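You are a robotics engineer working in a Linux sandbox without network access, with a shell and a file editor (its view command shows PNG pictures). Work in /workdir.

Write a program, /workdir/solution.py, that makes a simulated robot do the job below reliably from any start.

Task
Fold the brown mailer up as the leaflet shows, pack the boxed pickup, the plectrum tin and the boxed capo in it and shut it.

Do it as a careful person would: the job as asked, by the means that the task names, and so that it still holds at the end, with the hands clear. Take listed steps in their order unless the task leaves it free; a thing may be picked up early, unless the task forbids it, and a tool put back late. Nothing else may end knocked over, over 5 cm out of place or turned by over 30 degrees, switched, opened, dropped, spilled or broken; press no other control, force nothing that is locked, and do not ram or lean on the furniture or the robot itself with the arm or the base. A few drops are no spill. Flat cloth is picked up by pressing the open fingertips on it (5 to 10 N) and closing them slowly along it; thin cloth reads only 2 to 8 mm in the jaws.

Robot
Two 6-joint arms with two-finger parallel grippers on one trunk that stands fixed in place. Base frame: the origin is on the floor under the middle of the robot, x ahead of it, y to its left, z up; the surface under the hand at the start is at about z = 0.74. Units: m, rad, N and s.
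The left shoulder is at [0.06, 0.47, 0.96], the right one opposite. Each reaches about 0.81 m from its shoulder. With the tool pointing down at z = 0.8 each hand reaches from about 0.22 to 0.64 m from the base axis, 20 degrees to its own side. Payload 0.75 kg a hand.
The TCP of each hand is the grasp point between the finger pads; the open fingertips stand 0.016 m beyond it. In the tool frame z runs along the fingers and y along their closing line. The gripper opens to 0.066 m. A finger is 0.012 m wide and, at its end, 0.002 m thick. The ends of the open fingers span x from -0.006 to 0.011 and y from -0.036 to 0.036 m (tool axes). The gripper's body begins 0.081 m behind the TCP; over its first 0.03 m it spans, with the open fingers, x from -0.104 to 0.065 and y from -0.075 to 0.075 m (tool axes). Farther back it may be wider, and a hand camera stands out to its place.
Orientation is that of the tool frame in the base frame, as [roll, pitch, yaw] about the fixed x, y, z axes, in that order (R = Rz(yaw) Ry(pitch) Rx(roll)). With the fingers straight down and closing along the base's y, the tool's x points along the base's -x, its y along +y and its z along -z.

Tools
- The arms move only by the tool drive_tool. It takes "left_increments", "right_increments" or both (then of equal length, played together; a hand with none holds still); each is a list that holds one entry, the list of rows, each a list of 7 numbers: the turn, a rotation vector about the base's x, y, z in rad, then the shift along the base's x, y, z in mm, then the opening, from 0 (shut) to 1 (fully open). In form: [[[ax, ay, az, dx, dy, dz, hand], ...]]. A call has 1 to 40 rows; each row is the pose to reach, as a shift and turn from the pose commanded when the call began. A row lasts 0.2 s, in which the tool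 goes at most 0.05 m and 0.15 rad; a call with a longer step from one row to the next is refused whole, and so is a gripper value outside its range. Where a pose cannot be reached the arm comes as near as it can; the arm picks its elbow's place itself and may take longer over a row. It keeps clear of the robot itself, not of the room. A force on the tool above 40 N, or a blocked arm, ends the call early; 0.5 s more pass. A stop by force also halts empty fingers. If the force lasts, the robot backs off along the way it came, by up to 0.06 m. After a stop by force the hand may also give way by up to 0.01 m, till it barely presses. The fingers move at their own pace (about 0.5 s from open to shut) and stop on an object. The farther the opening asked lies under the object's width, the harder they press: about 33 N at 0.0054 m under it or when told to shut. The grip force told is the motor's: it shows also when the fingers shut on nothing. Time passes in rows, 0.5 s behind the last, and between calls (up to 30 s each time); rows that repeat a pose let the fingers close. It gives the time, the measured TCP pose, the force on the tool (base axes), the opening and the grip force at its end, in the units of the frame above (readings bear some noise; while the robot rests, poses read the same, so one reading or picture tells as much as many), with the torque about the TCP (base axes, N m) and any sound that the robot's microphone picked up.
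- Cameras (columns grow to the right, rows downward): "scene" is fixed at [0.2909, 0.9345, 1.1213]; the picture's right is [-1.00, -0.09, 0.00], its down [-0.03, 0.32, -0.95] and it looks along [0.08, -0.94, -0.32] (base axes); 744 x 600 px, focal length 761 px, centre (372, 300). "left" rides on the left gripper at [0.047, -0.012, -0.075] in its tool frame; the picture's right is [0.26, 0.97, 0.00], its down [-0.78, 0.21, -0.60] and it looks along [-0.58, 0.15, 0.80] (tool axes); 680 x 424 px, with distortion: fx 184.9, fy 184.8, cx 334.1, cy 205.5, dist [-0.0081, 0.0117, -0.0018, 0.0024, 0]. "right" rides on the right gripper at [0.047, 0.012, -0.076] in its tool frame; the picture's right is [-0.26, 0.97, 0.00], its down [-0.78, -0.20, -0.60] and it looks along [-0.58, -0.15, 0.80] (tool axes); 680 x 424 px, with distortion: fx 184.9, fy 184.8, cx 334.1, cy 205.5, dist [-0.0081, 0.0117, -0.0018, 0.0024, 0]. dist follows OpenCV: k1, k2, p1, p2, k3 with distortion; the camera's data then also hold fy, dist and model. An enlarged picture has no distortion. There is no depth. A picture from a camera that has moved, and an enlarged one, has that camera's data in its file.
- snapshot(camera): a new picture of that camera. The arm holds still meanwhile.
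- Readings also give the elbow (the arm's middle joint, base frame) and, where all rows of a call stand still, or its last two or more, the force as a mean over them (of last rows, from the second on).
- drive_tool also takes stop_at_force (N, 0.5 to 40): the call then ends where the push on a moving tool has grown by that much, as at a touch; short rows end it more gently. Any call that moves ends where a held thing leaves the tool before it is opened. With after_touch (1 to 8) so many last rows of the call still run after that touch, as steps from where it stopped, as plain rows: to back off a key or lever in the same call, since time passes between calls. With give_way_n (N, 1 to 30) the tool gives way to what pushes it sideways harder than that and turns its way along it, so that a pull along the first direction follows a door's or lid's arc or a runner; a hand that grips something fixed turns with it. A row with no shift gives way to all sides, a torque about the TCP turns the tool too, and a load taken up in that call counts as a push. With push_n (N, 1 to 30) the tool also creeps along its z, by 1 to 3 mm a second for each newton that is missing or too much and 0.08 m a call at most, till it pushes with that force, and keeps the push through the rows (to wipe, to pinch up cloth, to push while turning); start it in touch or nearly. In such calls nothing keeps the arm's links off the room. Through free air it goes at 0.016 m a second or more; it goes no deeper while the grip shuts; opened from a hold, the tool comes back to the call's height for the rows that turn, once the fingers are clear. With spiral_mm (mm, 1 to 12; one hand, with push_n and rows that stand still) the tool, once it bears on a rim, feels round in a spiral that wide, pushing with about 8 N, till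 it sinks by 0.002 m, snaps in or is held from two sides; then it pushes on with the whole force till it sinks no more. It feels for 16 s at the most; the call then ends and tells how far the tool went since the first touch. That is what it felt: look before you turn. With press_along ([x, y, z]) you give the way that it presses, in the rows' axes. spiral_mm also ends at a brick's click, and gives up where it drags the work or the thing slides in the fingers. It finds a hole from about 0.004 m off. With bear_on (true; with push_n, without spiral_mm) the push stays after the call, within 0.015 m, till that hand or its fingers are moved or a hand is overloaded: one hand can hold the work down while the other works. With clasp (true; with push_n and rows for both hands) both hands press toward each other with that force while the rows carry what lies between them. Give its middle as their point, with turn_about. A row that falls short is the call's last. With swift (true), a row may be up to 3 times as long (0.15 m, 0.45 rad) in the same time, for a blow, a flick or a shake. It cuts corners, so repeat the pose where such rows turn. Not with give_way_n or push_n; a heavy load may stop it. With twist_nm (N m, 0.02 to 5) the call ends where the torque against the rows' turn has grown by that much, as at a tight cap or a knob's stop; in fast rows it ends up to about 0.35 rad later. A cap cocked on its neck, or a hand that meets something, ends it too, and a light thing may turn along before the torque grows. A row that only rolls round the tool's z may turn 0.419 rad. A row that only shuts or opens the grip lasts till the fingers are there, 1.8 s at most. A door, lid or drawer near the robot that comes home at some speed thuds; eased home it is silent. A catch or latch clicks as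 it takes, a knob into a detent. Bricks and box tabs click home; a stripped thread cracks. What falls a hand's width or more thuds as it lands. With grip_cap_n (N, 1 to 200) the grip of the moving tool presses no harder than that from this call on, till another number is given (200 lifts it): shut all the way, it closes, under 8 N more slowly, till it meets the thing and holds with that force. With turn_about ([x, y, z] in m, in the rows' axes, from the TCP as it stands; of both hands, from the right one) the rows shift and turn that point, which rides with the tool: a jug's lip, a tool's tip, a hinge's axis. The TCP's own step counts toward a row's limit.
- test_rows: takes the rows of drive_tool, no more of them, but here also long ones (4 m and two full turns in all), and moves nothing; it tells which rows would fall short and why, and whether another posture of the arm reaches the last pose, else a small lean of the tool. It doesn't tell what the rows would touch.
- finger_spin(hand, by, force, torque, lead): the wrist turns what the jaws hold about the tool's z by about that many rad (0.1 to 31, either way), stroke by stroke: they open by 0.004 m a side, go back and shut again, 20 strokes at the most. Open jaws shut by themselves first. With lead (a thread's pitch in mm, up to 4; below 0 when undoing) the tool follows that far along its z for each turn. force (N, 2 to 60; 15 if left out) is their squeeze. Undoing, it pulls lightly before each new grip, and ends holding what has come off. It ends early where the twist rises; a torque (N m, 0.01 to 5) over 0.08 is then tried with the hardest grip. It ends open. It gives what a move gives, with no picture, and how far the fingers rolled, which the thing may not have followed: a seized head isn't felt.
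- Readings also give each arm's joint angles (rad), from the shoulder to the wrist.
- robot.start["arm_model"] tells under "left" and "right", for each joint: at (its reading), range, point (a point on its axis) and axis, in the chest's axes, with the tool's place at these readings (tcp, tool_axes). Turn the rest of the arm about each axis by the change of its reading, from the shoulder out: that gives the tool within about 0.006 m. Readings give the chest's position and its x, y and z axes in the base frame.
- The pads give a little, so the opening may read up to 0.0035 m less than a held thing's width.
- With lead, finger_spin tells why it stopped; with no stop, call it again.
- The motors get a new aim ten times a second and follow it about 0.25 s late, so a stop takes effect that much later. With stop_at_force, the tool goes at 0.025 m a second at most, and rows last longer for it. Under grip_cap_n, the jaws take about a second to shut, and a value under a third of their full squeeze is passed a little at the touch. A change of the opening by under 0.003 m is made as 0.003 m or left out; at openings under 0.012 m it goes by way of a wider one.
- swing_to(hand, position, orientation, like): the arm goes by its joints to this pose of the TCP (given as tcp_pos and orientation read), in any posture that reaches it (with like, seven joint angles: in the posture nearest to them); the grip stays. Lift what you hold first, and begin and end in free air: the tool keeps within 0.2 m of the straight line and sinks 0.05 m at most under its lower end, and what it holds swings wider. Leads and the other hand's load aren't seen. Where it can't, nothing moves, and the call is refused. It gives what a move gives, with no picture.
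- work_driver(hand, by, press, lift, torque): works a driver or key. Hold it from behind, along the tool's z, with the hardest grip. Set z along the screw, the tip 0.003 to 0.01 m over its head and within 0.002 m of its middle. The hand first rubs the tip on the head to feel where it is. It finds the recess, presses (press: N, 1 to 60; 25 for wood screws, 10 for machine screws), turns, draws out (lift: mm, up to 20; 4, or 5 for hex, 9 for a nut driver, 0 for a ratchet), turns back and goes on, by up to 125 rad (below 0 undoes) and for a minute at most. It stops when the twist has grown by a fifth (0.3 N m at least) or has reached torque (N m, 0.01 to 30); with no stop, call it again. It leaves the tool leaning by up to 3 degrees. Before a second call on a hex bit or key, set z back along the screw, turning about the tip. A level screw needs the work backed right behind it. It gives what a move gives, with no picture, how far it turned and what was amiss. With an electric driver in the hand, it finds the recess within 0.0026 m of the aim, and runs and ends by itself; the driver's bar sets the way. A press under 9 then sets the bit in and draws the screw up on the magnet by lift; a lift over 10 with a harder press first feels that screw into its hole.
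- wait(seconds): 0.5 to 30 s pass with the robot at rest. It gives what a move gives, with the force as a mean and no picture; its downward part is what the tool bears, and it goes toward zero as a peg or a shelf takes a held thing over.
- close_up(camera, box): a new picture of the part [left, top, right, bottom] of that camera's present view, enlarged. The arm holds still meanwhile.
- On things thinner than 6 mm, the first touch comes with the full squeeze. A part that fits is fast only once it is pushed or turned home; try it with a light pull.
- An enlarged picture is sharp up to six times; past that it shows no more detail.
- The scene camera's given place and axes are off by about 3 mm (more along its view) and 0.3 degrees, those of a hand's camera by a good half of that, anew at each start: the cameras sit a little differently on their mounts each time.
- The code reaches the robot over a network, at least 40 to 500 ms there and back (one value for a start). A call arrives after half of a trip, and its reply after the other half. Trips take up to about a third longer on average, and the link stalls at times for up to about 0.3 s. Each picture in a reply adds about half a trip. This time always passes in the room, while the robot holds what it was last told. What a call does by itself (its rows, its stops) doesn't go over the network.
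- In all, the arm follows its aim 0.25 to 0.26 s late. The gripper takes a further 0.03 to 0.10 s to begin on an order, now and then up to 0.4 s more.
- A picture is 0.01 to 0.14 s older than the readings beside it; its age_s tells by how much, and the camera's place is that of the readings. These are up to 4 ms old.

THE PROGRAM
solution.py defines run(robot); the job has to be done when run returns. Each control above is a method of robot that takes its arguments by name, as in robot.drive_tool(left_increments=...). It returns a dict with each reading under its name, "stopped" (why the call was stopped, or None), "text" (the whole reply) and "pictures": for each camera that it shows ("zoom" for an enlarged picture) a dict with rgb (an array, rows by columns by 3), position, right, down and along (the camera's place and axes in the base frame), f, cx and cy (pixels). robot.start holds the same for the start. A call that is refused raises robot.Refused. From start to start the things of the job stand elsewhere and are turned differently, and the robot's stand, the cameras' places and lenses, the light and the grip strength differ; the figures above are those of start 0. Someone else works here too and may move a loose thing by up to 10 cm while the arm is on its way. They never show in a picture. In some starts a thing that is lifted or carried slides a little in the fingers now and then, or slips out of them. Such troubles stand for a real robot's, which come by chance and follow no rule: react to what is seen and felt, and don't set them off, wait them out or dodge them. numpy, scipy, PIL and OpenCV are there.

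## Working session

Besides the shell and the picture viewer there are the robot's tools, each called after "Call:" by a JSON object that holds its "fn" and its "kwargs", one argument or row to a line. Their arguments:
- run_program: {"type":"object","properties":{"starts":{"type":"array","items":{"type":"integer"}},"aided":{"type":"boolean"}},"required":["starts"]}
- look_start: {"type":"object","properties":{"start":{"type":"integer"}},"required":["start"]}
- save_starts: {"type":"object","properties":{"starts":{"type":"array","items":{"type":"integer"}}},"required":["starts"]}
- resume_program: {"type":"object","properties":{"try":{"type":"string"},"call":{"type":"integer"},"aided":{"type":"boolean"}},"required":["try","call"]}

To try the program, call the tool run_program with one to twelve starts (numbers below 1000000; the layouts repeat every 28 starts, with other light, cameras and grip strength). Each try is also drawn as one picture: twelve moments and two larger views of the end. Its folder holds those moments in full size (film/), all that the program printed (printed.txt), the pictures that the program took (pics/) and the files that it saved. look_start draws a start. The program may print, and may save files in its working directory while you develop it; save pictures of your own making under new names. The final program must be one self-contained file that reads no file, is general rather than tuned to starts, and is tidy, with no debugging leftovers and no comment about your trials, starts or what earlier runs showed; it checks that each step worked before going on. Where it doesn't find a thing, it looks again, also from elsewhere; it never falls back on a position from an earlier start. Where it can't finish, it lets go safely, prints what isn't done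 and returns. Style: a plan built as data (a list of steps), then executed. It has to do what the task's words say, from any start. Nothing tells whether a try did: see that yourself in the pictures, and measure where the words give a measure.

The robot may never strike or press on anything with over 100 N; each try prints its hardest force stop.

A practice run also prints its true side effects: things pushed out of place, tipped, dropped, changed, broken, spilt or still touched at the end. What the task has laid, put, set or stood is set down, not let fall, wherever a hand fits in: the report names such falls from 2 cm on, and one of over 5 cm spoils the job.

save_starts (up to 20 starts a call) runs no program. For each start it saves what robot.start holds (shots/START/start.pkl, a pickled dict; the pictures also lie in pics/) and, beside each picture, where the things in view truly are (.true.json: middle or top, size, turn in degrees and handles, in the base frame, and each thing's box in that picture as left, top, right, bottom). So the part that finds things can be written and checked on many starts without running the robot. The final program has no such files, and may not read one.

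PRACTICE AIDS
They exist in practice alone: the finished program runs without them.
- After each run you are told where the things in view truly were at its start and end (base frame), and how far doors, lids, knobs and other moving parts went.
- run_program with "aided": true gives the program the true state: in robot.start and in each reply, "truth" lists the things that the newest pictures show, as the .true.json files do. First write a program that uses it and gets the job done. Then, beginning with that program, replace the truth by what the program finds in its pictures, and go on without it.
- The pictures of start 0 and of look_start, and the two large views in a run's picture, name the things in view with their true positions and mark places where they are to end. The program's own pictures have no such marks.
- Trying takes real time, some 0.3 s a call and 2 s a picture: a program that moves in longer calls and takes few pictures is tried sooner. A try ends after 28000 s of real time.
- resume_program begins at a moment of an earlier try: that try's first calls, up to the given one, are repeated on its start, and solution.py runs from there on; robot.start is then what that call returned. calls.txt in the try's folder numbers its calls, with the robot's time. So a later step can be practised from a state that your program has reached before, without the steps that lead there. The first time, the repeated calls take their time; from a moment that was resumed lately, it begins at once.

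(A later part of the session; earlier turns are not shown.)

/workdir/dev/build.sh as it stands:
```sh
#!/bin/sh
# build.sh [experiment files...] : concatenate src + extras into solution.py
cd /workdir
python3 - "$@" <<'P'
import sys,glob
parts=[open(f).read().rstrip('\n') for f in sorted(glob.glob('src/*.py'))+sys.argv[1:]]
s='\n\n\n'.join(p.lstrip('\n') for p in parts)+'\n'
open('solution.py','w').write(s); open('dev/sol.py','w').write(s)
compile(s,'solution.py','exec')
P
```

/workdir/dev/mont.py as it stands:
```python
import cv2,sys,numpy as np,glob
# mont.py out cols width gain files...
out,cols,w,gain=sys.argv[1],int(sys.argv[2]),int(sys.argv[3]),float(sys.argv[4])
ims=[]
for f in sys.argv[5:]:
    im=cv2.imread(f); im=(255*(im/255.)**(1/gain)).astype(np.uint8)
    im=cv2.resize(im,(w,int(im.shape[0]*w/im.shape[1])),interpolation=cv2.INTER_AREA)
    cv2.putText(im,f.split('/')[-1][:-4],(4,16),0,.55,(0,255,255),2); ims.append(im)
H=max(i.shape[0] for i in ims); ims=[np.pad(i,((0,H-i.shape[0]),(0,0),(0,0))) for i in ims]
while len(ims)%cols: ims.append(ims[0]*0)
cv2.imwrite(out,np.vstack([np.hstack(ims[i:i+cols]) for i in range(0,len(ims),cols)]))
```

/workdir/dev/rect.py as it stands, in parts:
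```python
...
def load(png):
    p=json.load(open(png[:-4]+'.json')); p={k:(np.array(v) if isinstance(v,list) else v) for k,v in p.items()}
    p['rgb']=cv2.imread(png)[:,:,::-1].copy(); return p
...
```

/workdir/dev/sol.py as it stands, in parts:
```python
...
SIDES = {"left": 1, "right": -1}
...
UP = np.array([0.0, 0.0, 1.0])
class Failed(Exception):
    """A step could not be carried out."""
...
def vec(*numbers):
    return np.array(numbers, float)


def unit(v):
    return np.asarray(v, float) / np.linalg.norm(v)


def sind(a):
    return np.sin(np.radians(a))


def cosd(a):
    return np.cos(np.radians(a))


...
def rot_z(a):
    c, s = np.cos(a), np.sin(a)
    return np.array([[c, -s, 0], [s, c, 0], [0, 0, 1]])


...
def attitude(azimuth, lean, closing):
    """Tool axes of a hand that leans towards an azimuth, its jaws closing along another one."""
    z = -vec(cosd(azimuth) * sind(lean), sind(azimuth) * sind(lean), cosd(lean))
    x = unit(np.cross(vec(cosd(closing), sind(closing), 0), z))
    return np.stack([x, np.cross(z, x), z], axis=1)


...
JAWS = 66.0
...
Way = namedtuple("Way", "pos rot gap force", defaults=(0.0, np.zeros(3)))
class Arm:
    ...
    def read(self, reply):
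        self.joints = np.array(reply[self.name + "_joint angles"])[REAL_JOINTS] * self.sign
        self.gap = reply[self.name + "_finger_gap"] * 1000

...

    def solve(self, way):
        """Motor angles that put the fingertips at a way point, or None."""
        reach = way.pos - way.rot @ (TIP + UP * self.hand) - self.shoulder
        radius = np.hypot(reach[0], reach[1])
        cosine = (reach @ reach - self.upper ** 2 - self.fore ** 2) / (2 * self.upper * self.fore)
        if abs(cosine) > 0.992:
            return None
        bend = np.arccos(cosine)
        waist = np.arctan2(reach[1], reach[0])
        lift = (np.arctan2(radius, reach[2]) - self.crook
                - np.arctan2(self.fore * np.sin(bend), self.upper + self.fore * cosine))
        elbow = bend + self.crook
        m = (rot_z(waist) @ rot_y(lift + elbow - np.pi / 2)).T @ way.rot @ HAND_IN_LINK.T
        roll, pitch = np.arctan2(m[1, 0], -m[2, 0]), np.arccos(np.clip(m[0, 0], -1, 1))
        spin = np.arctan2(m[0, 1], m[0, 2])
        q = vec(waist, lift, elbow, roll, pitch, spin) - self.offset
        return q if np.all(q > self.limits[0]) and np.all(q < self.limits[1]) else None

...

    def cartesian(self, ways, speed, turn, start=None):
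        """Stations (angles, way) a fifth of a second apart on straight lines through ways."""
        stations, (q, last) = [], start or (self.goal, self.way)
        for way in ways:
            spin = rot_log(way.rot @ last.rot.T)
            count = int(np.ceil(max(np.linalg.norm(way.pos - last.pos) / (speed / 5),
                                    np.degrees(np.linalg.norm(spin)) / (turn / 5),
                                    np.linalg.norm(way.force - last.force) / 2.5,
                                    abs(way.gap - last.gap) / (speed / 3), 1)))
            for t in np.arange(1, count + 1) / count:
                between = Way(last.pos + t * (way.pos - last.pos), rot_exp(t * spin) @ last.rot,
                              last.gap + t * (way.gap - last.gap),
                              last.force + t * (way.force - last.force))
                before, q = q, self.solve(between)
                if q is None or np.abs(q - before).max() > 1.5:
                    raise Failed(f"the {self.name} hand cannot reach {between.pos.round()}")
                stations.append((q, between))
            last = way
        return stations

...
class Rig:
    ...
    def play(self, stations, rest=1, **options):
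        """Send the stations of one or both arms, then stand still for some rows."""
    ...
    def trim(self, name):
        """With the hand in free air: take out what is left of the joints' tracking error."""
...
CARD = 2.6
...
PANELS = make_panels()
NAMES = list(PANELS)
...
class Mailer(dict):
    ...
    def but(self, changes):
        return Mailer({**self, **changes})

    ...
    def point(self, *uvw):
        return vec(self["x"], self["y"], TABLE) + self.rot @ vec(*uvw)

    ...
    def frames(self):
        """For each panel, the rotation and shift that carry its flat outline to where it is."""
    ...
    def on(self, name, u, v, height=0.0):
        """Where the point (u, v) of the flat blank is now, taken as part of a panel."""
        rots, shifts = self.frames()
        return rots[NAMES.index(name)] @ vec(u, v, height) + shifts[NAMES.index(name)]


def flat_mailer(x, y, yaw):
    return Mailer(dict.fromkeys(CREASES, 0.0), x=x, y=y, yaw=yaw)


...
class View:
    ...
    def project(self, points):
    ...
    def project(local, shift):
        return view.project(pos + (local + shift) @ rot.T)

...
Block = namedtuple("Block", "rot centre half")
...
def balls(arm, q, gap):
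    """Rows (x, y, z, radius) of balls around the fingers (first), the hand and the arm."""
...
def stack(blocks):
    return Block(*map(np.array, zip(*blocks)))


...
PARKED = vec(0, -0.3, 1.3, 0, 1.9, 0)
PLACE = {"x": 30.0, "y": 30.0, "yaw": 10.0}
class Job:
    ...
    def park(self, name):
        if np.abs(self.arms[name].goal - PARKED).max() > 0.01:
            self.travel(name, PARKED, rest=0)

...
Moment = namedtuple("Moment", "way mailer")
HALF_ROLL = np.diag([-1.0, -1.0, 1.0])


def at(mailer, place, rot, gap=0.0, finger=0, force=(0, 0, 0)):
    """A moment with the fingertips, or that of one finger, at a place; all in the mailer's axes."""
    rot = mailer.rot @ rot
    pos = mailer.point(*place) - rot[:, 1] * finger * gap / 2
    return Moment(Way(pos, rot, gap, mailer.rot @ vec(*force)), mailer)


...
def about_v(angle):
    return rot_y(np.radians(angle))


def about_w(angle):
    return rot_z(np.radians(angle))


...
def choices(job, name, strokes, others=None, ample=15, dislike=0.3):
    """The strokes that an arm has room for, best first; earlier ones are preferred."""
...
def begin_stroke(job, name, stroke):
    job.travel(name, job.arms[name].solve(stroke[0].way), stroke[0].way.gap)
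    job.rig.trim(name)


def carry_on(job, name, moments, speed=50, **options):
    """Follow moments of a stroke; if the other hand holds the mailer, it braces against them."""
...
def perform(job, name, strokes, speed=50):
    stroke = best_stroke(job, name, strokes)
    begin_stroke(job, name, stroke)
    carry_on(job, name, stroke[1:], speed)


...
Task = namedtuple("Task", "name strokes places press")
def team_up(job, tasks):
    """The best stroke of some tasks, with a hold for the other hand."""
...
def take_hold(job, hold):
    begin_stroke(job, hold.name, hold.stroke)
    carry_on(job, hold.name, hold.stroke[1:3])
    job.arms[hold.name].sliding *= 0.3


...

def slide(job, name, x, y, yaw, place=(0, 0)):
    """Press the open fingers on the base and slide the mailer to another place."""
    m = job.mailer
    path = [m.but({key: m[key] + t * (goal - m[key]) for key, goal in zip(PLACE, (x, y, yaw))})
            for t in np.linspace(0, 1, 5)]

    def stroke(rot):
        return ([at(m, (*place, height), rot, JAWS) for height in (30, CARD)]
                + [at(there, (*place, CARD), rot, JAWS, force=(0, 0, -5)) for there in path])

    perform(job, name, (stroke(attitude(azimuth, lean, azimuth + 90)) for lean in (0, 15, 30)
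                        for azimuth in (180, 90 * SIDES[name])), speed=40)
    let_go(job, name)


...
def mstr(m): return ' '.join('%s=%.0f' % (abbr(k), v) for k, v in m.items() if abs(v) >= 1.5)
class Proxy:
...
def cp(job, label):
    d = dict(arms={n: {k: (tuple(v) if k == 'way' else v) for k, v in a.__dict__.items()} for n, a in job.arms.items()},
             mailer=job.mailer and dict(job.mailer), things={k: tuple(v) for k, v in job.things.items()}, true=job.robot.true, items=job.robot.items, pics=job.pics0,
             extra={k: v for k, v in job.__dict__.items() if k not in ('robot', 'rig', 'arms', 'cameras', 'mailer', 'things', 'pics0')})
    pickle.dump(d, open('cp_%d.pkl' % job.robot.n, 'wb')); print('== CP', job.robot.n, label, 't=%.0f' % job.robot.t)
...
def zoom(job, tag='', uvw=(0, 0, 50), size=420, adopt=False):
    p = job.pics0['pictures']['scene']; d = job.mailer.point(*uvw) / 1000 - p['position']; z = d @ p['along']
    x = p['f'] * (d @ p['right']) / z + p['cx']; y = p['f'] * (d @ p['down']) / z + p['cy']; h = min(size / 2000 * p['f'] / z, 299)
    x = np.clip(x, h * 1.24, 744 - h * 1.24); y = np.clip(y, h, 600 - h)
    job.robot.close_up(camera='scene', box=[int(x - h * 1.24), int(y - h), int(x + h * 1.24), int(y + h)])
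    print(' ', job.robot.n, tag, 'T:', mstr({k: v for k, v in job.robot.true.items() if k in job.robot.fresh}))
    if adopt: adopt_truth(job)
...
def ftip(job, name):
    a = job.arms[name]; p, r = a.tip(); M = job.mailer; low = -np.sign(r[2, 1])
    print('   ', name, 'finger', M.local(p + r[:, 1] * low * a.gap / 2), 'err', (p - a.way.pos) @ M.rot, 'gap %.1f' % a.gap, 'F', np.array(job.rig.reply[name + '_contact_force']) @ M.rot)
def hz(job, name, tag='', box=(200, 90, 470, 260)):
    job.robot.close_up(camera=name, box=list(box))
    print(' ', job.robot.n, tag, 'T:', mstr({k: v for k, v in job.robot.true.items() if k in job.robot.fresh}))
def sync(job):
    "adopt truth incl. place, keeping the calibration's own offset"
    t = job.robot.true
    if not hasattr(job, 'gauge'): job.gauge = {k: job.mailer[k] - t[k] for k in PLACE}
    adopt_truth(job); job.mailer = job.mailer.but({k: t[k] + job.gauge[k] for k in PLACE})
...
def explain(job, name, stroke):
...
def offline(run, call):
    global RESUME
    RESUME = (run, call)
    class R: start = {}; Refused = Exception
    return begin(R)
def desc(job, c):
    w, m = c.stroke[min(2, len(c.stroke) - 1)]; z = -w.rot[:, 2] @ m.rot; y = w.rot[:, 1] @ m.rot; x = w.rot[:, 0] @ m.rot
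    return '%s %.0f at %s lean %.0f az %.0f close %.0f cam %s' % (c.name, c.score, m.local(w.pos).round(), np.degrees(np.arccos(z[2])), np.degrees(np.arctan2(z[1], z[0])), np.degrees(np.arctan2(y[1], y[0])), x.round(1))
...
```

View /tmp/m.png

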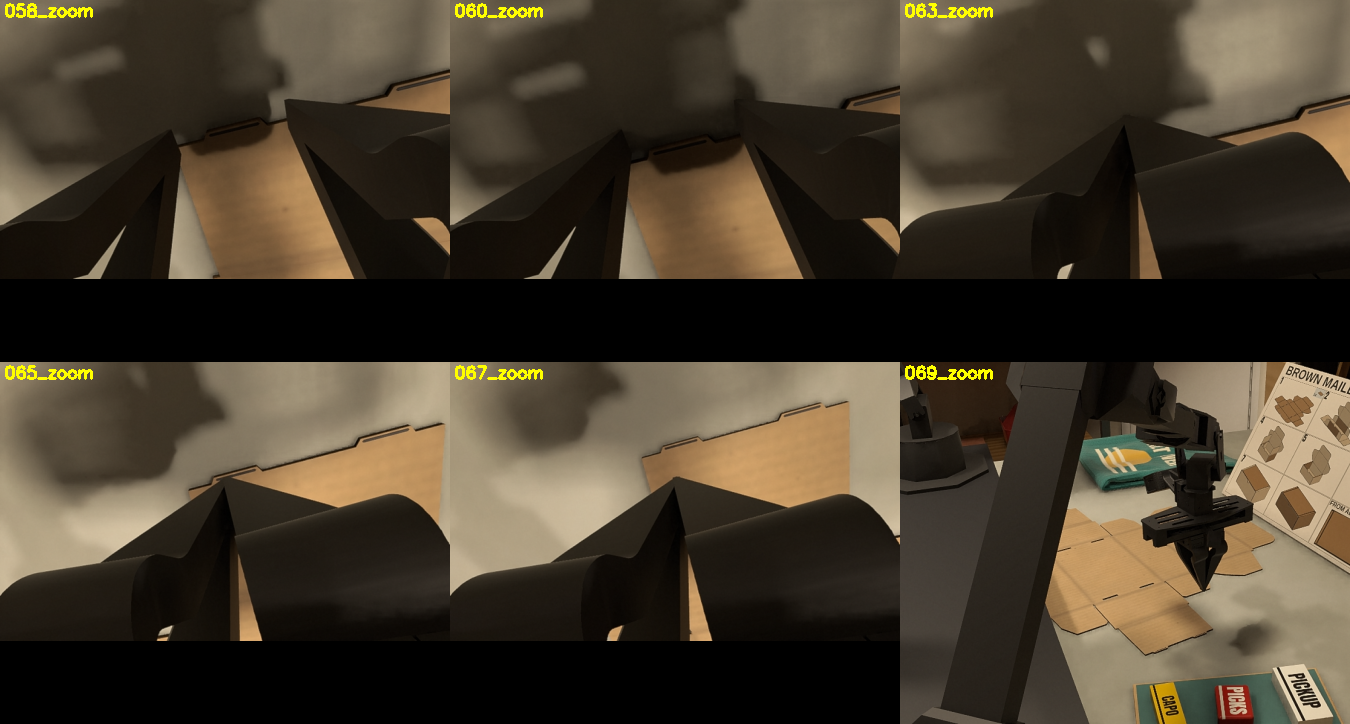

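```bash
cd /workdir; cat > dev/x.py <<'E'
RESUME = ('011_start2',39)
def frame(crease,point):
    p=PANELS[crease]; out=np.cross(p.axis,-UP); d=vec(*point,0)-p.pivot; r=d@out
    return vec(*point,0)-out*r, about_w(np.degrees(np.arctan2(out[1],out[0]))), r
C,P,N='left back ear',(92,151.2),'left'
def stroke(m):
    o,F,r=frame(C,P)
    def mo(a,tilt,spare,rise,push,press=0.,need=0):
        rot=about_v(tilt)@attitude(90,0,0); radial,onward=vec(cosd(a),0,sind(a)),vec(-sind(a),0,cosd(a))
        return at(m.but({C:a}),o+F@(vec(spare,0,rise)+r*radial),F@rot,60.,1,F@(onward*need-radial*push-UP*press))
    return [mo(0,5,3,25,0),mo(0,5,3,6,0),mo(0,5,3,0,0,3),mo(0,5,0,0,9,3),mo(0,5,0,0,9,12),mo(0,5,0,0,9,6),mo(0,5,0,0,9,3),mo(0,5,0,0,9,0),mo(4,5,0,0,9,0,.4),mo(10,5,0,0,9,0,1),mo(10,20,0,0,9,0,1),mo(10,35,0,0,7,0,1),mo(10,45,0,0,5,0,1)]
def experiment(job):
    m=job.mailer
    work,hold=team_up(job,[Task(N,[stroke(m)],[(92,-30),(92,-60)],15)]); print(desc(job,work),'|',desc(job,hold))
    take_hold(job,hold); begin_stroke(job,N,work.stroke); cp(job,'ready')
    for i,k in enumerate(work.stroke[1:]):
        carry_on(job,N,[k],20,rest=3)
        if i==0: job.rig.trim(N)
        ftip(job,N); hz(job,N,str(i+1),(150,60,490,270))
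E
sh dev/build.sh dev/hook.py dev/x.py; cat > /tmp/t.py <<'E'
import sys; sys.path.insert(0,'/workdir/dev')
from sol import *
job=offline('011_start2',39); m=job.mailer
work,hold=team_up(job,[Task(N,[stroke(m)],[(92,-30),(92,-60)],15)]); print(desc(job,work),'|',desc(job,hold))
E
python3 /tmp/t.py
```

```text
left 15 at [ 92. 124.   3.] lean 5 az 90 close 90 cam [-1.  0.  0.] | right 7 at [ 92. -30.   6.] lean 42 az -130 close 140 cam [-0.5 -0.6 -0.7]
```

Call:
{"fn": "resume_program", "kwargs": {
  "try": "011_start2",
  "call": 39,
  "aided": true
}}

```text
start 2: the program ran to its end; ended at 129 s after 29 calls; force stops 0; side effects: wj box back is still touched; picture: runs/043_start2/film.png
truly, at the start (base frame, m): brown mailer middle [0.307, 0.152, 0.741], turned -79.0 degrees; boxed pickup middle [0.437, -0.263, 0.758], turned -101.0 degrees; brown mailer inside top [0.311, 0.153, 0.743], turned -79.0 degrees; plectrum tin middle [0.358, -0.243, 0.756], turned -110.0 degrees; boxed capo middle [0.282, -0.224, 0.756], turned -99.0 degrees; brown mailer back wall middle [0.402, 0.17, 0.741], turned to -0.0 degrees (shut 90.0, open 0.0); brown mailer right outer wall middle [0.331, 0.021, 0.741], turned to 0.0 degrees (shut 90.0, open 0.0); brown mailer right back ear middle [0.423, 0.049, 0.741], turned to 0.0 degrees (shut 90.0, open 0.0); brown mailer right wall top middle [0.338, -0.018, 0.741], turned to 0.0 degrees (shut 90.0, open 0.0); brown mailer front wall middle [0.212, 0.135, 0.741], turned to 0.0 degrees (shut 90.0, open 0.0); brown mailer right front ear middle [0.235, 0.014, 0.741], turned to -0.0 degrees (shut 90.0, open 0.0); brown mailer right inner wall middle [0.345, -0.055, 0.741], turned to 0.0 degrees (shut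 90.0, open 0.0); brown mailer lid middle [0.496, 0.188, 0.741], turned to -0.0 degrees (shut 90.0, open 0.0); brown mailer right lid wing middle [0.517, 0.076, 0.741], turned to 0.0 degrees (shut 90.0, open 0.0); brown mailer left outer wall middle [0.282, 0.284, 0.741], turned to 0.0 degrees (shut 90.0, open 0.0); brown mailer left back ear middle [0.378, 0.29, 0.741], turned to 0.0 degrees (shut 90.0, open 0.0)
truly, at the end (base frame, m): brown mailer middle [0.305, 0.15, 0.742], turned -79.0 degrees; boxed pickup middle [0.437, -0.263, 0.758], turned -101.0 degrees; brown mailer inside top [0.309, 0.15, 0.743], turned -79.0 degrees; plectrum tin middle [0.358, -0.243, 0.756], turned -110.0 degrees; boxed capo middle [0.282, -0.224, 0.756], turned -99.0 degrees; brown mailer left back ear middle [0.376, 0.287, 0.747], turned to 11.0 degrees (shut 90.0, open 0.0); brown mailer back wall middle [0.4, 0.167, 0.741], turned to 0.0 degrees (shut 90.0, open 0.0); brown mailer right back ear middle [0.421, 0.047, 0.742], turned to 0.0 degrees (shut 90.0, open 0.0); brown mailer left outer wall middle [0.28, 0.281, 0.742], turned to 0.0 degrees (shut 90.0, open 0.0); brown mailer left wall top middle [0.273, 0.319, 0.742], turned to -0.0 degrees (shut 90.0, open 0.0); brown mailer left lid wing middle [0.473, 0.297, 0.742], turned to 0.0 degrees (shut 90.0, open 0.0); brown mailer lid middle [0.494, 0.185, 0.741], turned to 0.0 degrees (shut 90.0, open 0.0); brown mailer left inner wall middle [0.266, 0.357, 0.742], turned to -0.0 degrees (shut 90.0, open 0.0); brown mailer right lid wing middle [0.515, 0.073, 0.742], turned to 0.0 degrees (shut 90.0, open 0.0); brown mailer right outer wall middle [0.33, 0.018, 0.742], turned to 0.0 degrees (shut 90.0, open 0.0); brown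 mailer right wall top middle [0.337, -0.02, 0.742], turned to -0.0 degrees (shut 90.0, open 0.0)
truly, parts that move: brown mailer back wall turns from 90 (shut) to 0 (open) degrees: -0 at the start, -0 to -0 on the way, 0 at the end; brown mailer right outer wall turns from 90 (shut) to 0 (open) degrees: 0 at the start, 0 to 0 on the way, 0 at the end; brown mailer right back ear turns from 90 (shut) to 0 (open) degrees: 0 at the start, 0 to 0 on the way, 0 at the end; brown mailer right wall top turns from 90 (shut) to 0 (open) degrees: 0 at the start, 0 to 0 on the way, -0 at the end; brown mailer front wall turns from 90 (shut) to 0 (open) degrees: 0 at the start, 0 to 0 on the way, 0 at the end; brown mailer right front ear turns from 90 (shut) to 0 (open) degrees: -0 at the start, -0 to -0 on the way, -0 at the end; brown mailer right inner wall turns from 90 (shut) to 0 (open) degrees: 0 at the start, 0 to 0 on the way, -0 at the end; brown mailer lid turns from 90 (shut) to 0 (open) degrees: -0 at the start, -0 to -0 on the way, 0 at the end
left 15 at [ 92. 124.   3.] lean 5 az 90 close 90 cam [-1.  0.  0.] | right 7 at [ 92. -30.   6.] lean 42 az -130 close 140 cam [-0.5 -0.6 -0.7]
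== CP 44 ready t=106
    left finger [ 91.6 154.9   5.3] err [-0.5  0.7 -0.7] gap 60.1 F [ 1.5 -1.8  4.1]
  46 1 T: x=306 y=151 yaw=10
    left finger [ 91.2 156.7  -1. ] err [-0.7  2.6 -1.2] gap 59.8 F [0.5 0.8 8.5]
  48 2 T: x=306 y=151 yaw=10
    left finger [ 90.3 150.   -1.1] err [-1.8 -2.  -0.9] gap 61.6 F [-6.2 14.  10.4]
  50 3 T: x=306 y=151 yaw=10
    left finger [ 90.6 150.3  -1.6] err [-1.7 -1.7 -1.6] gap 61.6 F [-5.  14.  20.7]
  52 4 T: x=305 y=150 yaw=10
    left finger [ 90.6 150.5  -1.6] err [-1.7 -1.7 -1.6] gap 61.9 F [-3.4 13.1 15.1]
  54 5 T: x=305 y=150 yaw=10
    left finger [ 90.4 150.5  -1.6] err [-1.7 -1.7 -1.5] gap 61.9 F [-2.6 12.5 13.3]
  56 6 T: x=305 y=150 yaw=10
    left finger [ 90.7 150.1  -1.3] err [-1.3 -2.  -1.2] gap 61.9 F [-8.4 17.1  7.6]
  58 7 T: x=305 y=150 yaw=10
    left finger [ 91.1 150.3  -0.6] err [-1.  -1.7 -4.5] gap 61.9 F [-1.  11.4 -8.1]
  60 8 T: x=305 y=150 yaw=10
    left finger [ 90.9 149.3   6. ] err [-1.2 -2.  -3.7] gap 61.9 F [-1.  11.2 -7.2]
  62 9 T: x=305 y=150 yaw=10 LBE=7
    left finger [ 90.8 149.2   8.7] err [-1.8 -1.7 -0.9] gap 61.2 F [ 8.6  4.4 -5.8]
  64 10 T: x=305 y=150 yaw=10 LBE=10
    left finger [ 90.2 149.6   9. ] err [-2.2 -1.  -0.4] gap 60.8 F [2.8 6.3 2.9]
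  66 11 T: x=305 y=150 yaw=11 LBE=10
    left finger [ 90.4 149.5   9.8] err [-1.7 -1.1  0.4] gap 60.8 F [2.1 4.6 4.3]
  68 12 T: x=305 y=150 yaw=11 LBE=11
```

```bash
cd /workdir; python3 dev/mont.py /tmp/m.png 3 450 1.3 $(ls runs/043_start2/pics/*zoom*.png | tail -6)
```

```text
(no output)
```

View /tmp/m.png

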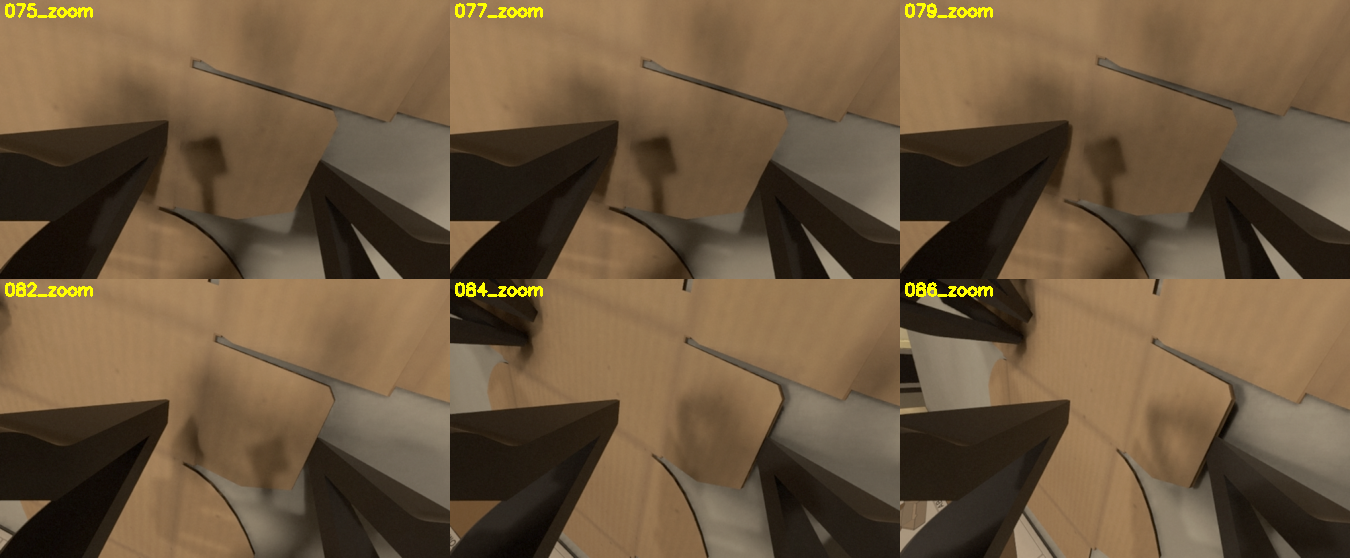

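```bash
cd /workdir
cat dev/lay.py; cat > /tmp/t.py <<'E'
import sys,json,glob; sys.path.insert(0,'/workdir/dev')
from sol import *
L=pickle.load(open('/workdir/dev/layouts.pkl','rb'))
names=set()
for s in range(28):
    for f in glob.glob('/workdir/shots/%d/pics/*.true.json'%s):
        d=json.load(open(f)); d=d if isinstance(d,list) else d.get('things',d)
        names|={t['name'] for t in d}
    l=L[s]; it=[k for k in l if k!='M']
    if 'order board' in l: R,c,h=l['order board']; tag=''
    else:
        its=[l[k] for k in it]; c=np.mean([i[1] for i in its],0) if its else np.zeros(3); R=its[0][0] if its else np.eye(3); tag='(%d items)'%len(its)
    cs=np.array([c+R@vec(a*65,b*120,0) for a in(1,-1) for b in (1,-1)]); top=cs[np.argsort(-cs[:,1])[:2]]
    print(s,mstr(l['M']),'board',c[:2].round(),'corners',top[:,:2].round().tolist(),tag)
print([n for n in names if 'mailer' not in n])
E
python3 /tmp/t.py
```

```text
import sys,pickle,json; sys.path.insert(0,'dev')
from sol import *
from rect import project
tiles=[];L={}
G=np.stack(np.meshgrid(np.arange(800,100,-4.),np.arange(700,-480,-4.),[740.],indexing='ij'),-1)[:,:,0]
px=lambda P:np.int32(np.c_[(700-P[:,1])/4,(800-P[:,0])/4])
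for s in range(28):
    st=pickle.load(open(f'shots/{s}/start.pkl','rb'))
    T={t['name']:t for c in ('scene','left','right') for t in json.load(open(f'shots/{s}/pics/000_{c}.true.json'))['things']}
    ims=[]
    for c in('left','right','scene'):
        p={k:(np.array(v) if isinstance(v,(list,tuple)) else v) for k,v in st['pictures'][c].items()}
        uv=project(p,G/1000).astype(np.float32); ims.append(cv2.remap(p['rgb'],uv,None,1))
    im=ims[2].copy()
    for o in ims[1::-1]:
        m=o.astype(int).sum(2)>150; im[m]=o[m]
    m=T['brown mailer']; M=flat_mailer(m['centre'][0]*1000,m['centre'][1]*1000,m['yaw']+90); L[s]={'M':dict(M)}
    for n,P in PANELS.items(): cv2.polylines(im,[px(np.array([M.point(*a,0) for a in P.outline]))],True,(255,255,0))
    for n in('order board','boxed pickup','plectrum tin','boxed capo'):
        if n in T:
            t=T[n]; c=np.array(t['centre'])*1000; h=np.array(t['size'])*500; R=rot_z(np.radians(t['yaw'])); L[s][n]=(R,c,h)
            cv2.polylines(im,[px(np.array([c+R@(h*[a,b,0]) for a,b in((1,1),(1,-1),(-1,-1),(-1,1))]))],True,(255,0,255))
    cv2.putText(im,str(s),(3,16),0,.6,(0,255,255),2); tiles.append(np.pad(im,((0,3),(0,3),(0,0))))
tiles+=[tiles[0]*0]*2
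cv2.imwrite('dev/m.png',np.vstack([np.hstack(tiles[i:i+6]) for i in range(0,30,6)])[:,:,::-1]); pickle.dump(L,open('dev/layouts.pkl','wb'))
0 x=319 y=145 yaw=-7 board [ 322. -189.] corners [[418.0, -92.0], [188.0, -162.0]] 
1 x=308 y=75 yaw=21 board [ 354. -284.] corners [[400.0, -155.0], [487.0, -252.0]] 
2 x=307 y=152 yaw=11 board [ 359. -243.] corners [[254.0, -157.0], [489.0, -202.0]] (3 items)
3 x=316 y=243 yaw=34 board [ 377. -195.] corners [[285.0, -94.0], [512.0, -173.0]] 
4 x=324 y=123 yaw=-34 board [ 362. -234.] corners [[481.0, -167.0], [241.0, -171.0]] 
5 x=316 y=123 yaw=-17 board [ 426. -236.] corners [[318.0, -153.0], [555.0, -191.0]] 
6 x=335 y=203 yaw=37 board [ 421. -134.] corners [[320.0, -42.0], [553.0, -100.0]] 
7 x=335 y=184 yaw=11 board [ 441. -143.] corners [[526.0, -36.0], [305.0, -130.0]] (3 items)
8 x=341 y=294 yaw=10 board [ 430. -136.] corners [[405.0, -1.0], [529.0, -42.0]] (3 items)
9 x=285 y=149 yaw=19 board [ 390. -242.] corners [[382.0, -106.0], [500.0, -161.0]] 
10 x=348 y=236 yaw=4 board [ 416. -152.] corners [[345.0, -36.0], [280.0, -148.0]] 
11 x=338 y=235 yaw=13 board [ 481. -188.] corners [[422.0, -65.0], [346.0, -170.0]] 
12 x=349 y=96 yaw=13 board [ 467. -209.] corners [[558.0, -107.0], [332.0, -189.0]] 
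13 x=284 y=104 yaw=22 board [ 348. -289.] corners [[356.0, -153.0], [467.0, -222.0]] 
14 x=338 y=289 yaw=5 board [ 312. -144.] corners [[401.0, -40.0], [177.0, -126.0]] 
15 x=299 y=243 yaw=-26 board [ 411. -179.] corners [[422.0, -43.0], [303.0, -96.0]] 
16 x=336 y=137 yaw=38 board [ 466. -245.] corners [[583.0, -174.0], [343.0, -186.0]] (3 items)
17 x=326 y=37 yaw=18 board [ 358. -315.] corners [[417.0, -192.0], [493.0, -297.0]] 
18 x=312 y=187 yaw=37 board [ 332. -205.] corners [[269.0, -84.0], [399.0, -86.0]] 
19 x=404 y=171 yaw=28 board [ 430. -199.] corners [[325.0, -112.0], [560.0, -158.0]] 
20 x=383 y=263 yaw=23 board [ 397. -139.] corners [[324.0, -24.0], [261.0, -138.0]] (3 items)
21 x=370 y=291 yaw=-15 board [ 346. -140.] corners [[387.0, -10.0], [259.0, -35.0]] 
22 x=368 y=244 yaw=8 board [ 434. -135.] corners [[428.0, 1.0], [316.0, -66.0]] 
23 x=311 y=141 yaw=23 board [ 414. -229.] corners [[471.0, -105.0], [549.0, -209.0]] 
24 x=288 y=138 yaw=-15 board [ 354. -299.] corners [[462.0, -216.0], [225.0, -254.0]] 
25 x=294 y=119 yaw=-10 board [ 315. -288.] corners [[345.0, -155.0], [443.0, -240.0]] 
26 x=310 y=74 yaw=9 board [ 327. -339.] corners [[284.0, -210.0], [195.0, -305.0]] 
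27 x=380 y=251 yaw=10 board [ 358. -144.] corners [[256.0, -54.0], [490.0, -108.0]] 
['boxed pickup', 'order board', 'plectrum tin', 'boxed capo']
```

```bash
cd /workdir; cat > /tmp/lay2.py <<'E'
import sys,pickle,json; sys.path.insert(0,'dev')
from sol import *
from rect import project
tiles=[]
G=np.stack(np.meshgrid(np.arange(850,100,-5.),np.arange(750,-850,-5.),[740.],indexing='ij'),-1)[:,:,0]
for s in range(28):
    st=pickle.load(open(f'shots/{s}/start.pkl','rb'))
    ims=[]
    for c in('left','right','scene'):
        p={k:(np.array(v) if isinstance(v,(list,tuple)) else v) for k,v in st['pictures'][c].items()}
        uv=project(p,G/1000).astype(np.float32); ims.append(cv2.remap(p['rgb'],uv,None,1))
    im=ims[2].copy()
    for o in ims[1::-1]:
        m=(o.astype(int).sum(2)>150)&(im.astype(int).sum(2)<110); im[m]=o[m]
    im=(255*(im/255.)**.75).astype(np.uint8)
    for y in (-600,-400,-200,0,200,400): cv2.line(im,(int((750-y)/5),140),(int((750-y)/5),150),(255,255,0))
    for x in (200,400,600): cv2.line(im,(312,int((850-x)/5)),(320,int((850-x)/5)),(255,255,0))
    cv2.putText(im,str(s),(3,16),0,.6,(0,255,255),2); tiles.append(np.pad(im,((0,3),(0,3),(0,0))))
tiles+=[tiles[0]*0]*2
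cv2.imwrite('/tmp/m.png',np.vstack([np.hstack(tiles[i:i+5]) for i in range(0,30,5)])[:,:,::-1])
E
python3 /tmp/lay2.py
```

```text
(no output)
```

View /tmp/m.png

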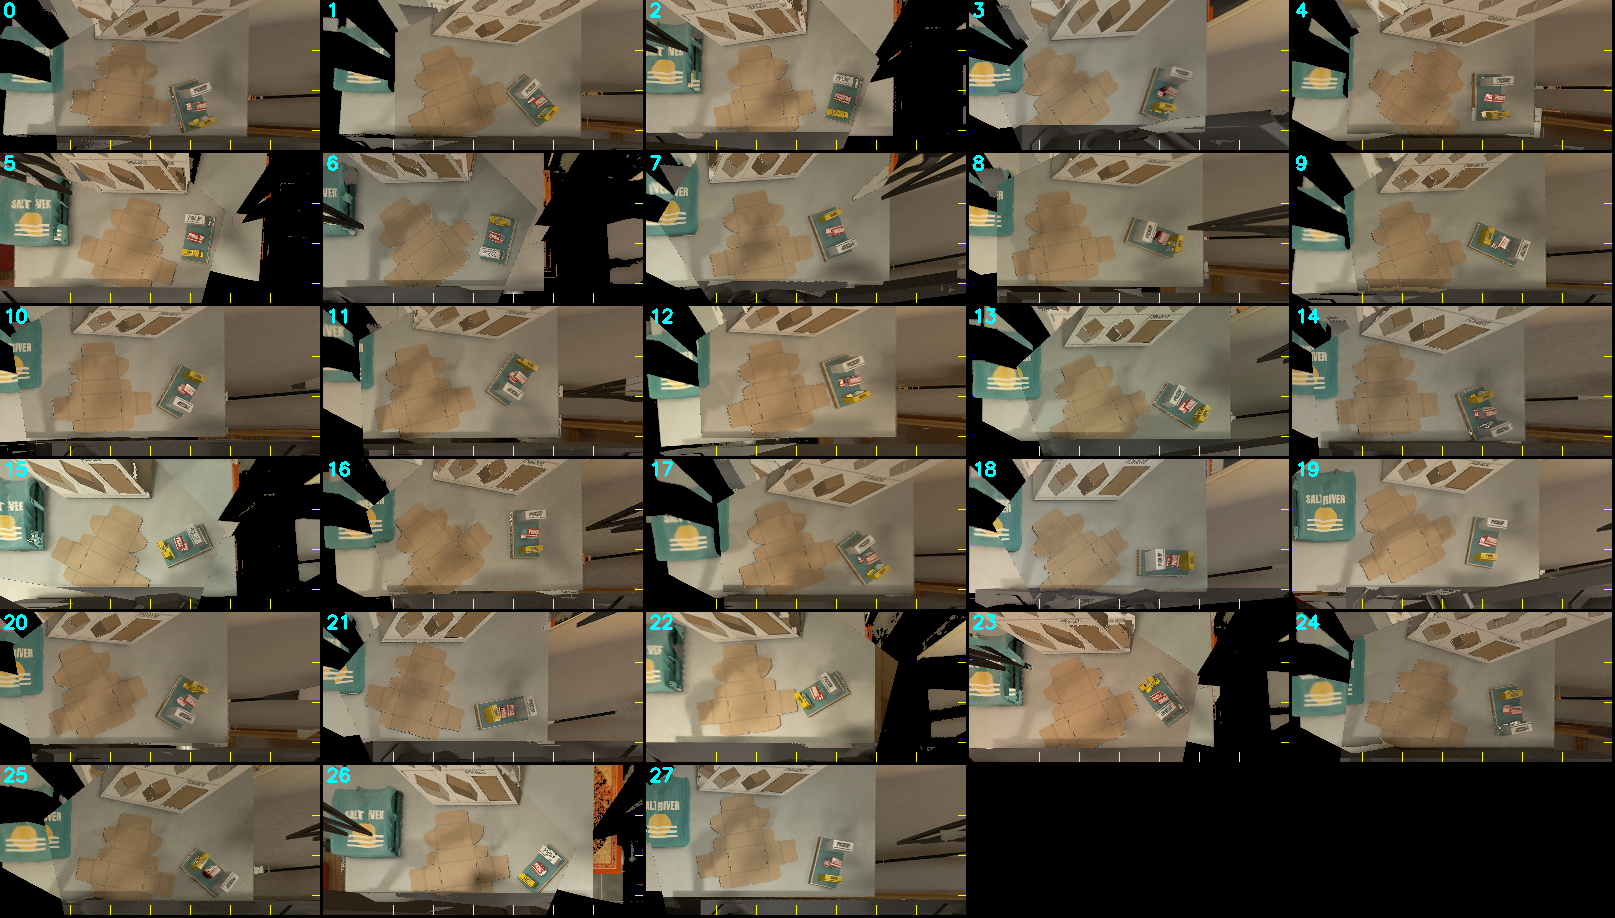

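```bash
cd /workdir
python3 - <<'E'
s=open('src/g_stroke.py').read()
i=s.index('def slide(')
s=s[:i]+'''def drags(name, paths, gap, closings, press):
    """Ways to press on a thing and draw it along; a path lists points with the mailer's shapes."""
    shoulder = vec(60, 470 * SIDES[name], 0)
    for path, lean, closing in itertools.product(paths, (20, 8, 32, 45), closings):
        points = np.array([point for point, _ in path])
        back = shoulder - points.mean(axis=0)
        azimuth = np.degrees(np.arctan2(back[1], back[0]))
        rot = attitude(azimuth, lean, azimuth + 90 if closing is None else closing)
        rise = UP * (5 * abs(rot[2, 0]) - 1)
        pull = unit(points[-1] - points[0] + UP * 1e-6) * 0.3 * press - UP * press
        (first, before), (last, after) = path[0], path[-1]
        yield ([Moment(Way(first + rise + UP * 35, rot, gap), before),
                Moment(Way(first + rise, rot, gap), before),
                Moment(Way(first + rise, rot, gap, -UP * press), before)]
               + [Moment(Way(point + rise, rot, gap, pull), shape) for point, shape in path]
               + [Moment(Way(last + rise, rot, gap), after),
                  Moment(Way(last + rise + UP * 35, rot, gap), after)])


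def in_step(job, strokes, speed):
    """Both hands follow their strokes, passing each moment together."""
    stations = {name: [] for name in strokes}
    for moments in zip(*strokes.values()):
        ends = {name: stations[name][-1] if stations[name] else None for name in strokes}
        count = max(len(job.arms[name].cartesian([moment.way], speed, 35, ends[name]))
                    for name, moment in zip(strokes, moments))
        for name, moment in zip(strokes, moments):
            stations[name] += job.arms[name].cartesian([moment.way], speed, 35, ends[name], count)
    job.rig.play(stations)
    job.mailer = moments[0].mailer


def slide_mailer(job, x, y, yaw):
    """Press on the mailer with both hands and slide it to another place."""
    m = job.mailer
    shapes = [m.but({key: m[key] + t * (goal - m[key]) for key, goal in zip(PLACE, (x, y, yaw))})
              for t in np.linspace(0, 1, 5)]
    strokes, others = {}, balls(job.arms["left"], PARKED, JAWS)
    for name, places in (("right", (-135, -205, -60)), ("left", (135, 60, 205, 0))):
        paths = [[(shape.point(0, v, CARD), shape) for shape in shapes] for v in places
                 if min(job.arms[name].radius(shape.point(0, v, 0)) for shape in shapes) > STIFF]
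        for choice in choices(job, name, drags(name, paths, 0.0, [None], 6), others)[:1]:
            strokes[name] = choice.stroke
            others = choice.swept[:3 * len(choice.swept) // len(choice.stroke)]
    if not strokes:
        raise Failed("no room to slide the mailer")
    for name, stroke in strokes.items():
        begin_stroke(job, name, stroke)
    in_step(job, {name: stroke[1:] for name, stroke in strokes.items()}, 45)


def slide_board(job, x, y):
    """Press on the board between the goods and slide it to another place."""
    rot, centre, half = job.things["board"]
    step = vec(x, y, centre[2]) - centre
    paths = [[(centre + rot @ vec(across, along, half[2]) + t * step, job.mailer) for t in (0, 1)]
             for along, across in ((39, 0), (-39, 0), (0, 48), (0, -48), (20, 45), (-20, -45))]
    heading = np.degrees(np.arctan2(rot[1, 1], rot[0, 1]))
    perform(job, "right", drags("right", paths, 0.0, [heading], 8))
    job.things = {name: block._replace(centre=block.centre + step)
                  for name, block in job.things.items()}
'''
s=s.replace('HALF_ROLL = np.diag([-1.0, -1.0, 1.0])','HALF_ROLL = np.diag([-1.0, -1.0, 1.0])\nSTIFF = 335  # nearer than this to its shoulder, an arm is too stiff to press gently')
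open('src/g_stroke.py','w').write(s)
s=open('src/a_core.py').read()
s=s.replace("def cartesian(self, ways, speed, turn, start=None):","def cartesian(self, ways, speed, turn, start=None, least=1):").replace("abs(way.gap - last.gap) / (speed / 3), 1)))","abs(way.gap - last.gap) / (speed / 3), least)))")
s=s.replace('''    def solve(self, way):''','''    def radius(self, pos):
        return np.linalg.norm((pos - self.shoulder)[:2])

    def solve(self, way):''')
open('src/a_core.py','w').write(s)
E
cat > src/h_fold.py <<'E'
# ------------------------------------------------------------------ folding

def grip(mailer, panel, u, v, heading, gap=0.0, force=(0, 0, 0), back=0.0):
    """A moment with the jaws about a panel; the hand lies towards a heading on the flat blank."""
    axes = mailer.frames()[0][NAMES.index(panel)]
    z = -axes @ vec(cosd(heading), sind(heading), 0)
    rot = np.stack([np.cross(axes[:, 2], z), axes[:, 2], z], axis=1)
    return Moment(Way(mailer.on(panel, u, v) - z * back, rot, gap, mailer.rot @ vec(*force)), mailer)


def ear_lift(m, wall, side, lean):
    """A fingertip pushes on the edge of an ear that lies flat, and takes it up by friction."""
    s, ear = SIDES[side], f"{side} {wall} ear"
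    u = 82 if wall == "back" else -82

    def moment(angle, outside, rise, push, press=0.0):
        turn = about_w(90 * s)
        rot = turn @ about_v(6 - 0.3 * angle) @ attitude(90, lean * s, 0)
        radial, onward = vec(cosd(angle), 0, sind(angle)), vec(-sind(angle), 0, cosd(angle))
        place = 56.4 * radial + vec(outside, 0, rise + 5 * sind(abs(lean)))
        force = onward * min(angle / 11, 1.3) * (push > 0) - radial * push - UP * press
        return at(m.but({ear: angle}), vec(u, 94.8 * s, 0) + turn @ place, rot, 56.0, 1, turn @ force)

    engage = [moment(0, 5, 25, 0), moment(0, 5, 6, 0), moment(0, 5, 0, 0, 3), moment(0, -1, 0, 8, 3),
              moment(0, -1, 0, 8)]
    lift = [moment(angle, -1 - angle / 15, 0, 8) for angle in (5, 12, 24, 36, 48)]
    return engage + lift + [moment(34, -3, 0, 5), moment(22, -2, 0, 0), moment(22, 9, 0, 0),
                            moment(22, 9, 20, 0)]


def wall_by_ear(m, wall, side, slant, peak, unbend=-15):
    """Pinch a raised ear, and by it fold its wall far over."""
    s, ear, out = SIDES[side], f"{side} {wall} ear", 1 if wall == "back" else -1
    heading = np.degrees(np.arctan2(s * cosd(slant), out * sind(slant)))

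    def moment(angle, bent, gap=0.0, back=0.0):
        lifting = np.interp(angle, (0, 15, 30, 50), (0, 4, 2.5, 0))
        force = lifting * vec(-out * sind(angle), 0, cosd(angle)) - UP * np.clip(angle / 20 - 2.5, 0, 4)
        return grip(m.but({wall: angle, ear: bent}), ear, 102 * out, 122 * s, heading, gap, force, back)

    start = m[wall]
    held = moment(start, 45).way
    under = m.on(ear, 102 * out, 122 * s) - UP * 6 + held.rot[:, 1] * 15
    outward = -unit(held.rot[:, 2] * vec(1, 1, 0))
    approach = [Moment(Way(under + outward * away + UP * rise, held.rot, 30.0), m)
                for away, rise in ((42, 25), (42, 3), (0, 0))]
    angles = (start, start + 15, 32, 48, 64, 80, 96, 112, 128, peak)
    bends = (45, 45, 38, 28, 12, 0, unbend, -4, -4, -4)
    rest = 0.6 * peak
    return (approach + [moment(angle, bent) for angle, bent in zip(angles, bends)]
            + [moment(angle, 0) for angle in np.linspace(peak, rest, 4)[1:]]
            + [moment(rest, 0, 30), moment(rest, 0, 30, 50)])
E
cat > dev/x.py <<'E'
RESUME = ('011_start2',39)
def things(job):
    for k,n in (('order board','board'),('boxed pickup','pickup'),('plectrum tin','tin'),('boxed capo','capo')):
        t=job.robot.items.get(k)
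        if t: job.things[n]=Block(rot_z(np.radians(t['yaw'])),np.array(t['centre'])*1000,np.array(t['size'])*500)
def wall_tasks(m,wall):
    out=1 if wall=='back' else -1; m2=m.but({'left %s ear'%wall:22})
    return [Task('left',[ear_lift(m,wall,'left',l)+wall_by_ear(m2,wall,'left',45,142)[:7] for l in (0,10,-10)],[(45*out,v) for v in (10,-15,-40)],15)]
def experiment(job):
    sync(job); things(job); print({k:b.centre for k,b in job.things.items()})
    slide_board(job,540,-300); job.park('right'); zoom(job,'board',size=900); things(job); print({k:(b.centre,np.degrees(np.arctan2(b.rot[1,0],b.rot[0,0])).round()) for k,b in job.things.items()})
    cp(job,'board')
    slide_mailer(job,310,90,0); job.park('left'); job.park('right'); zoom(job,'slid',size=600); sync(job); cp(job,'slid')
E
sh dev/build.sh dev/hook.py dev/x.py; cat > /tmp/t.py <<'E'
import sys; sys.path.insert(0,'/workdir/dev')
from sol import *
job=offline('011_start2',39); things(job); print(job.things.keys(), job.robot.items.keys())
job.things={}
for wall,P in (('back',(310,90,0)),('back',(310,120,-10)),('back',(310,90,10)),('front',(410,60,-15)),('front',(420,60,-25)),('front',(430,60,0))):
    m=job.mailer=flat_mailer(*P).but({'back':85*(wall=='front')})
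    try: work,hold=team_up(job,wall_tasks(m,wall)); print(wall,P,desc(job,work),'|',desc(job,hold))
    except Failed as e: print(wall,P,e)
    for sl in (35,45,55):
        c=choices(job,'left',[wall_by_ear(m.but({'left %s ear'%wall:22}),wall,'left',sl,142)]); print('   ',sl,[desc(job,x) for x in c])
explain(job,'left',wall_by_ear(m.but({'left %s ear'%wall:22}),wall,'left',45,142))
E
python3 /tmp/t.py
```

```text
dict_keys(['board', 'pickup', 'tin', 'capo']) dict_keys(['boxed pickup', 'brown mailer inside', 'plectrum tin', 'boxed capo', 'order board', 'mailer leaflet', 't-shirt'])
back (310, 90, 0) no room for both hands
    35 []
    45 []
    55 []
back (310, 120, -10) no room for both hands
    35 []
    45 []
    55 []
back (310, 90, 10) no room for both hands
    35 []
    45 []
    55 []
front (410, 60, -15) no room for both hands
    35 []
    45 []
    55 []
front (420, 60, -25) no room for both hands
    35 []
    45 []
    55 []
front (430, 60, 0) no room for both hands
    35 []
    45 []
    55 []
 roll
   [-136.  134.   41.] [-1.11, 0.53, 2.66, 2.56, 1.09, -0.97] around -36 #24 card 25 #18
   [-136.  134.   19.] [-1.11, 0.65, 2.63, 2.58, 1.16, -1.02] around -36 #24 card 3 #18
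   [-102.  109.   16.] [-1.02, 0.65, 2.51, 2.64, 1.05, -0.95] around -36 #24 card -0 #18
   [-102.  114.   21.] [-1.01, 0.63, 2.53, 2.65, 1.05, -0.95] around -36 #24 card 4 #18
   [-96. 114.  30.] [-0.87, 0.43, 2.5, 2.86, 0.62, -1.09] around -30 #24 card 34 #18
   [-87. 116.  37.] [-0.69, 0.36, 2.42, -2.75, 0.39, -1.8] around 21 #24 card 43 #19
   [-79. 119.  40.] [-0.56, 0.37, 2.35, -2.09, 0.44, -2.61] around 69 #24 card 43 #20
   unreach [-74.2 121.4  40.2]
   [-69. 122.  41.] [-0.44, 0.43, 2.27, -1.81, 0.61, 2.79] around 85 #18 card 43 #20
   [-64. 121.  42.] [-0.45, 0.43, 2.23, -1.7, 0.58, 2.28] around 85 #38 card 43 #20
   [-48. 122.  40.] [-0.33, 0.6, 1.91, -1.19, 0.95, 1.84] around 85 #38 card 31 #24
   [-38. 122.  34.] [-0.29, 0.76, 1.69, -1.09, 1.19, 1.56] around 85 #38 card -20 #24
   [-31. 122.  28.] [-0.27, 0.91, 1.49, -1.07, 1.41, 1.36] around 85 #38 card -16 #24
   [-39. 122.  35.] [-0.3, 0.75, 1.71, -1.1, 1.18, 1.68] around 85 #38 card -9 #24
   [-52. 122.  41.] [-0.34, 0.57, 1.97, -1.24, 0.89, 2.02] around 85 #38 card 39 #21
   [-65. 122.  42.] [-0.42, 0.45, 2.21, -1.64, 0.65, 2.57] around 85 #38 card 43 #20
   [-65. 122.  42.] [-0.42, 0.45, 2.21, -1.64, 0.65, 2.57] around 85 #38 card 43 #20
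   [-68. 157.  77.] [-0.32, 0.31, 2.28, -1.46, 0.71, 2.46] around 85 #38 card 91 #22
 roll
   [-136.  134.   41.] [-1.08, 0.52, 2.67, 2.59, 1.08, 2.17] around -12 #22 card 28 #21
   [-136.  134.   19.] [-1.08, 0.63, 2.64, 2.61, 1.15, 2.13] around -17 #25 card 6 #21
   [-102.  109.   16.] [-0.99, 0.63, 2.51, 2.67, 1.04, 2.2] around -12 #26 card 3 #21
   [-102.  114.   21.] [-0.98, 0.61, 2.53, 2.68, 1.04, 2.2] around -8 #26 card 8 #21
   [-96. 114.  30.] [-0.84, 0.42, 2.49, 2.9, 0.61, 2.05] around 39 #22 card 36 #21
   [-87. 116.  37.] [-0.67, 0.36, 2.42, -2.7, 0.39, 1.31] around 67 #22 card 43 #19
   [-79. 119.  40.] [-0.54, 0.38, 2.34, -2.06, 0.45, 0.53] around 85 #38 card 43 #19
   [-74. 121.  40.] [-0.46, 0.43, 2.32, -1.98, 0.58, 0.14] around 81 #21 card 43 #19
   [-69. 122.  41.] [-0.43, 0.45, 2.27, -1.82, 0.62, -0.33] around 85 #38 card 33 #24
   [-64. 121.  42.] [-0.43, 0.44, 2.25, -1.72, 0.59, -0.82] around 85 #38 card 39 #24
   [-48. 122.  40.] [-0.32, 0.61, 1.93, -1.2, 0.94, -1.28] around 85 #38 card 34 #24
   [-38. 122.  34.] [-0.29, 0.76, 1.71, -1.09, 1.19, -1.56] around 85 #38 card 25 #22
   [-31. 122.  28.] [-0.26, 0.91, 1.52, -1.07, 1.4, -1.76] around 85 #38 card 0 #22
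   [-39. 122.  35.] [-0.29, 0.75, 1.73, -1.1, 1.17, -1.44] around 85 #38 card 23 #24
   [-52. 122.  41.] [-0.33, 0.58, 1.98, -1.25, 0.89, -1.09] around 85 #38 card 32 #24
   [-65. 122.  42.] [-0.4, 0.46, 2.22, -1.65, 0.66, -0.54] around 85 #38 card 34 #24
   [-65. 122.  42.] [-0.4, 0.46, 2.22, -1.65, 0.66, -0.54] around 85 #38 card 34 #24
   [-68. 157.  77.] [-0.3, 0.32, 2.28, -1.47, 0.71, -0.65] around 85 #38 card 69 #24
```

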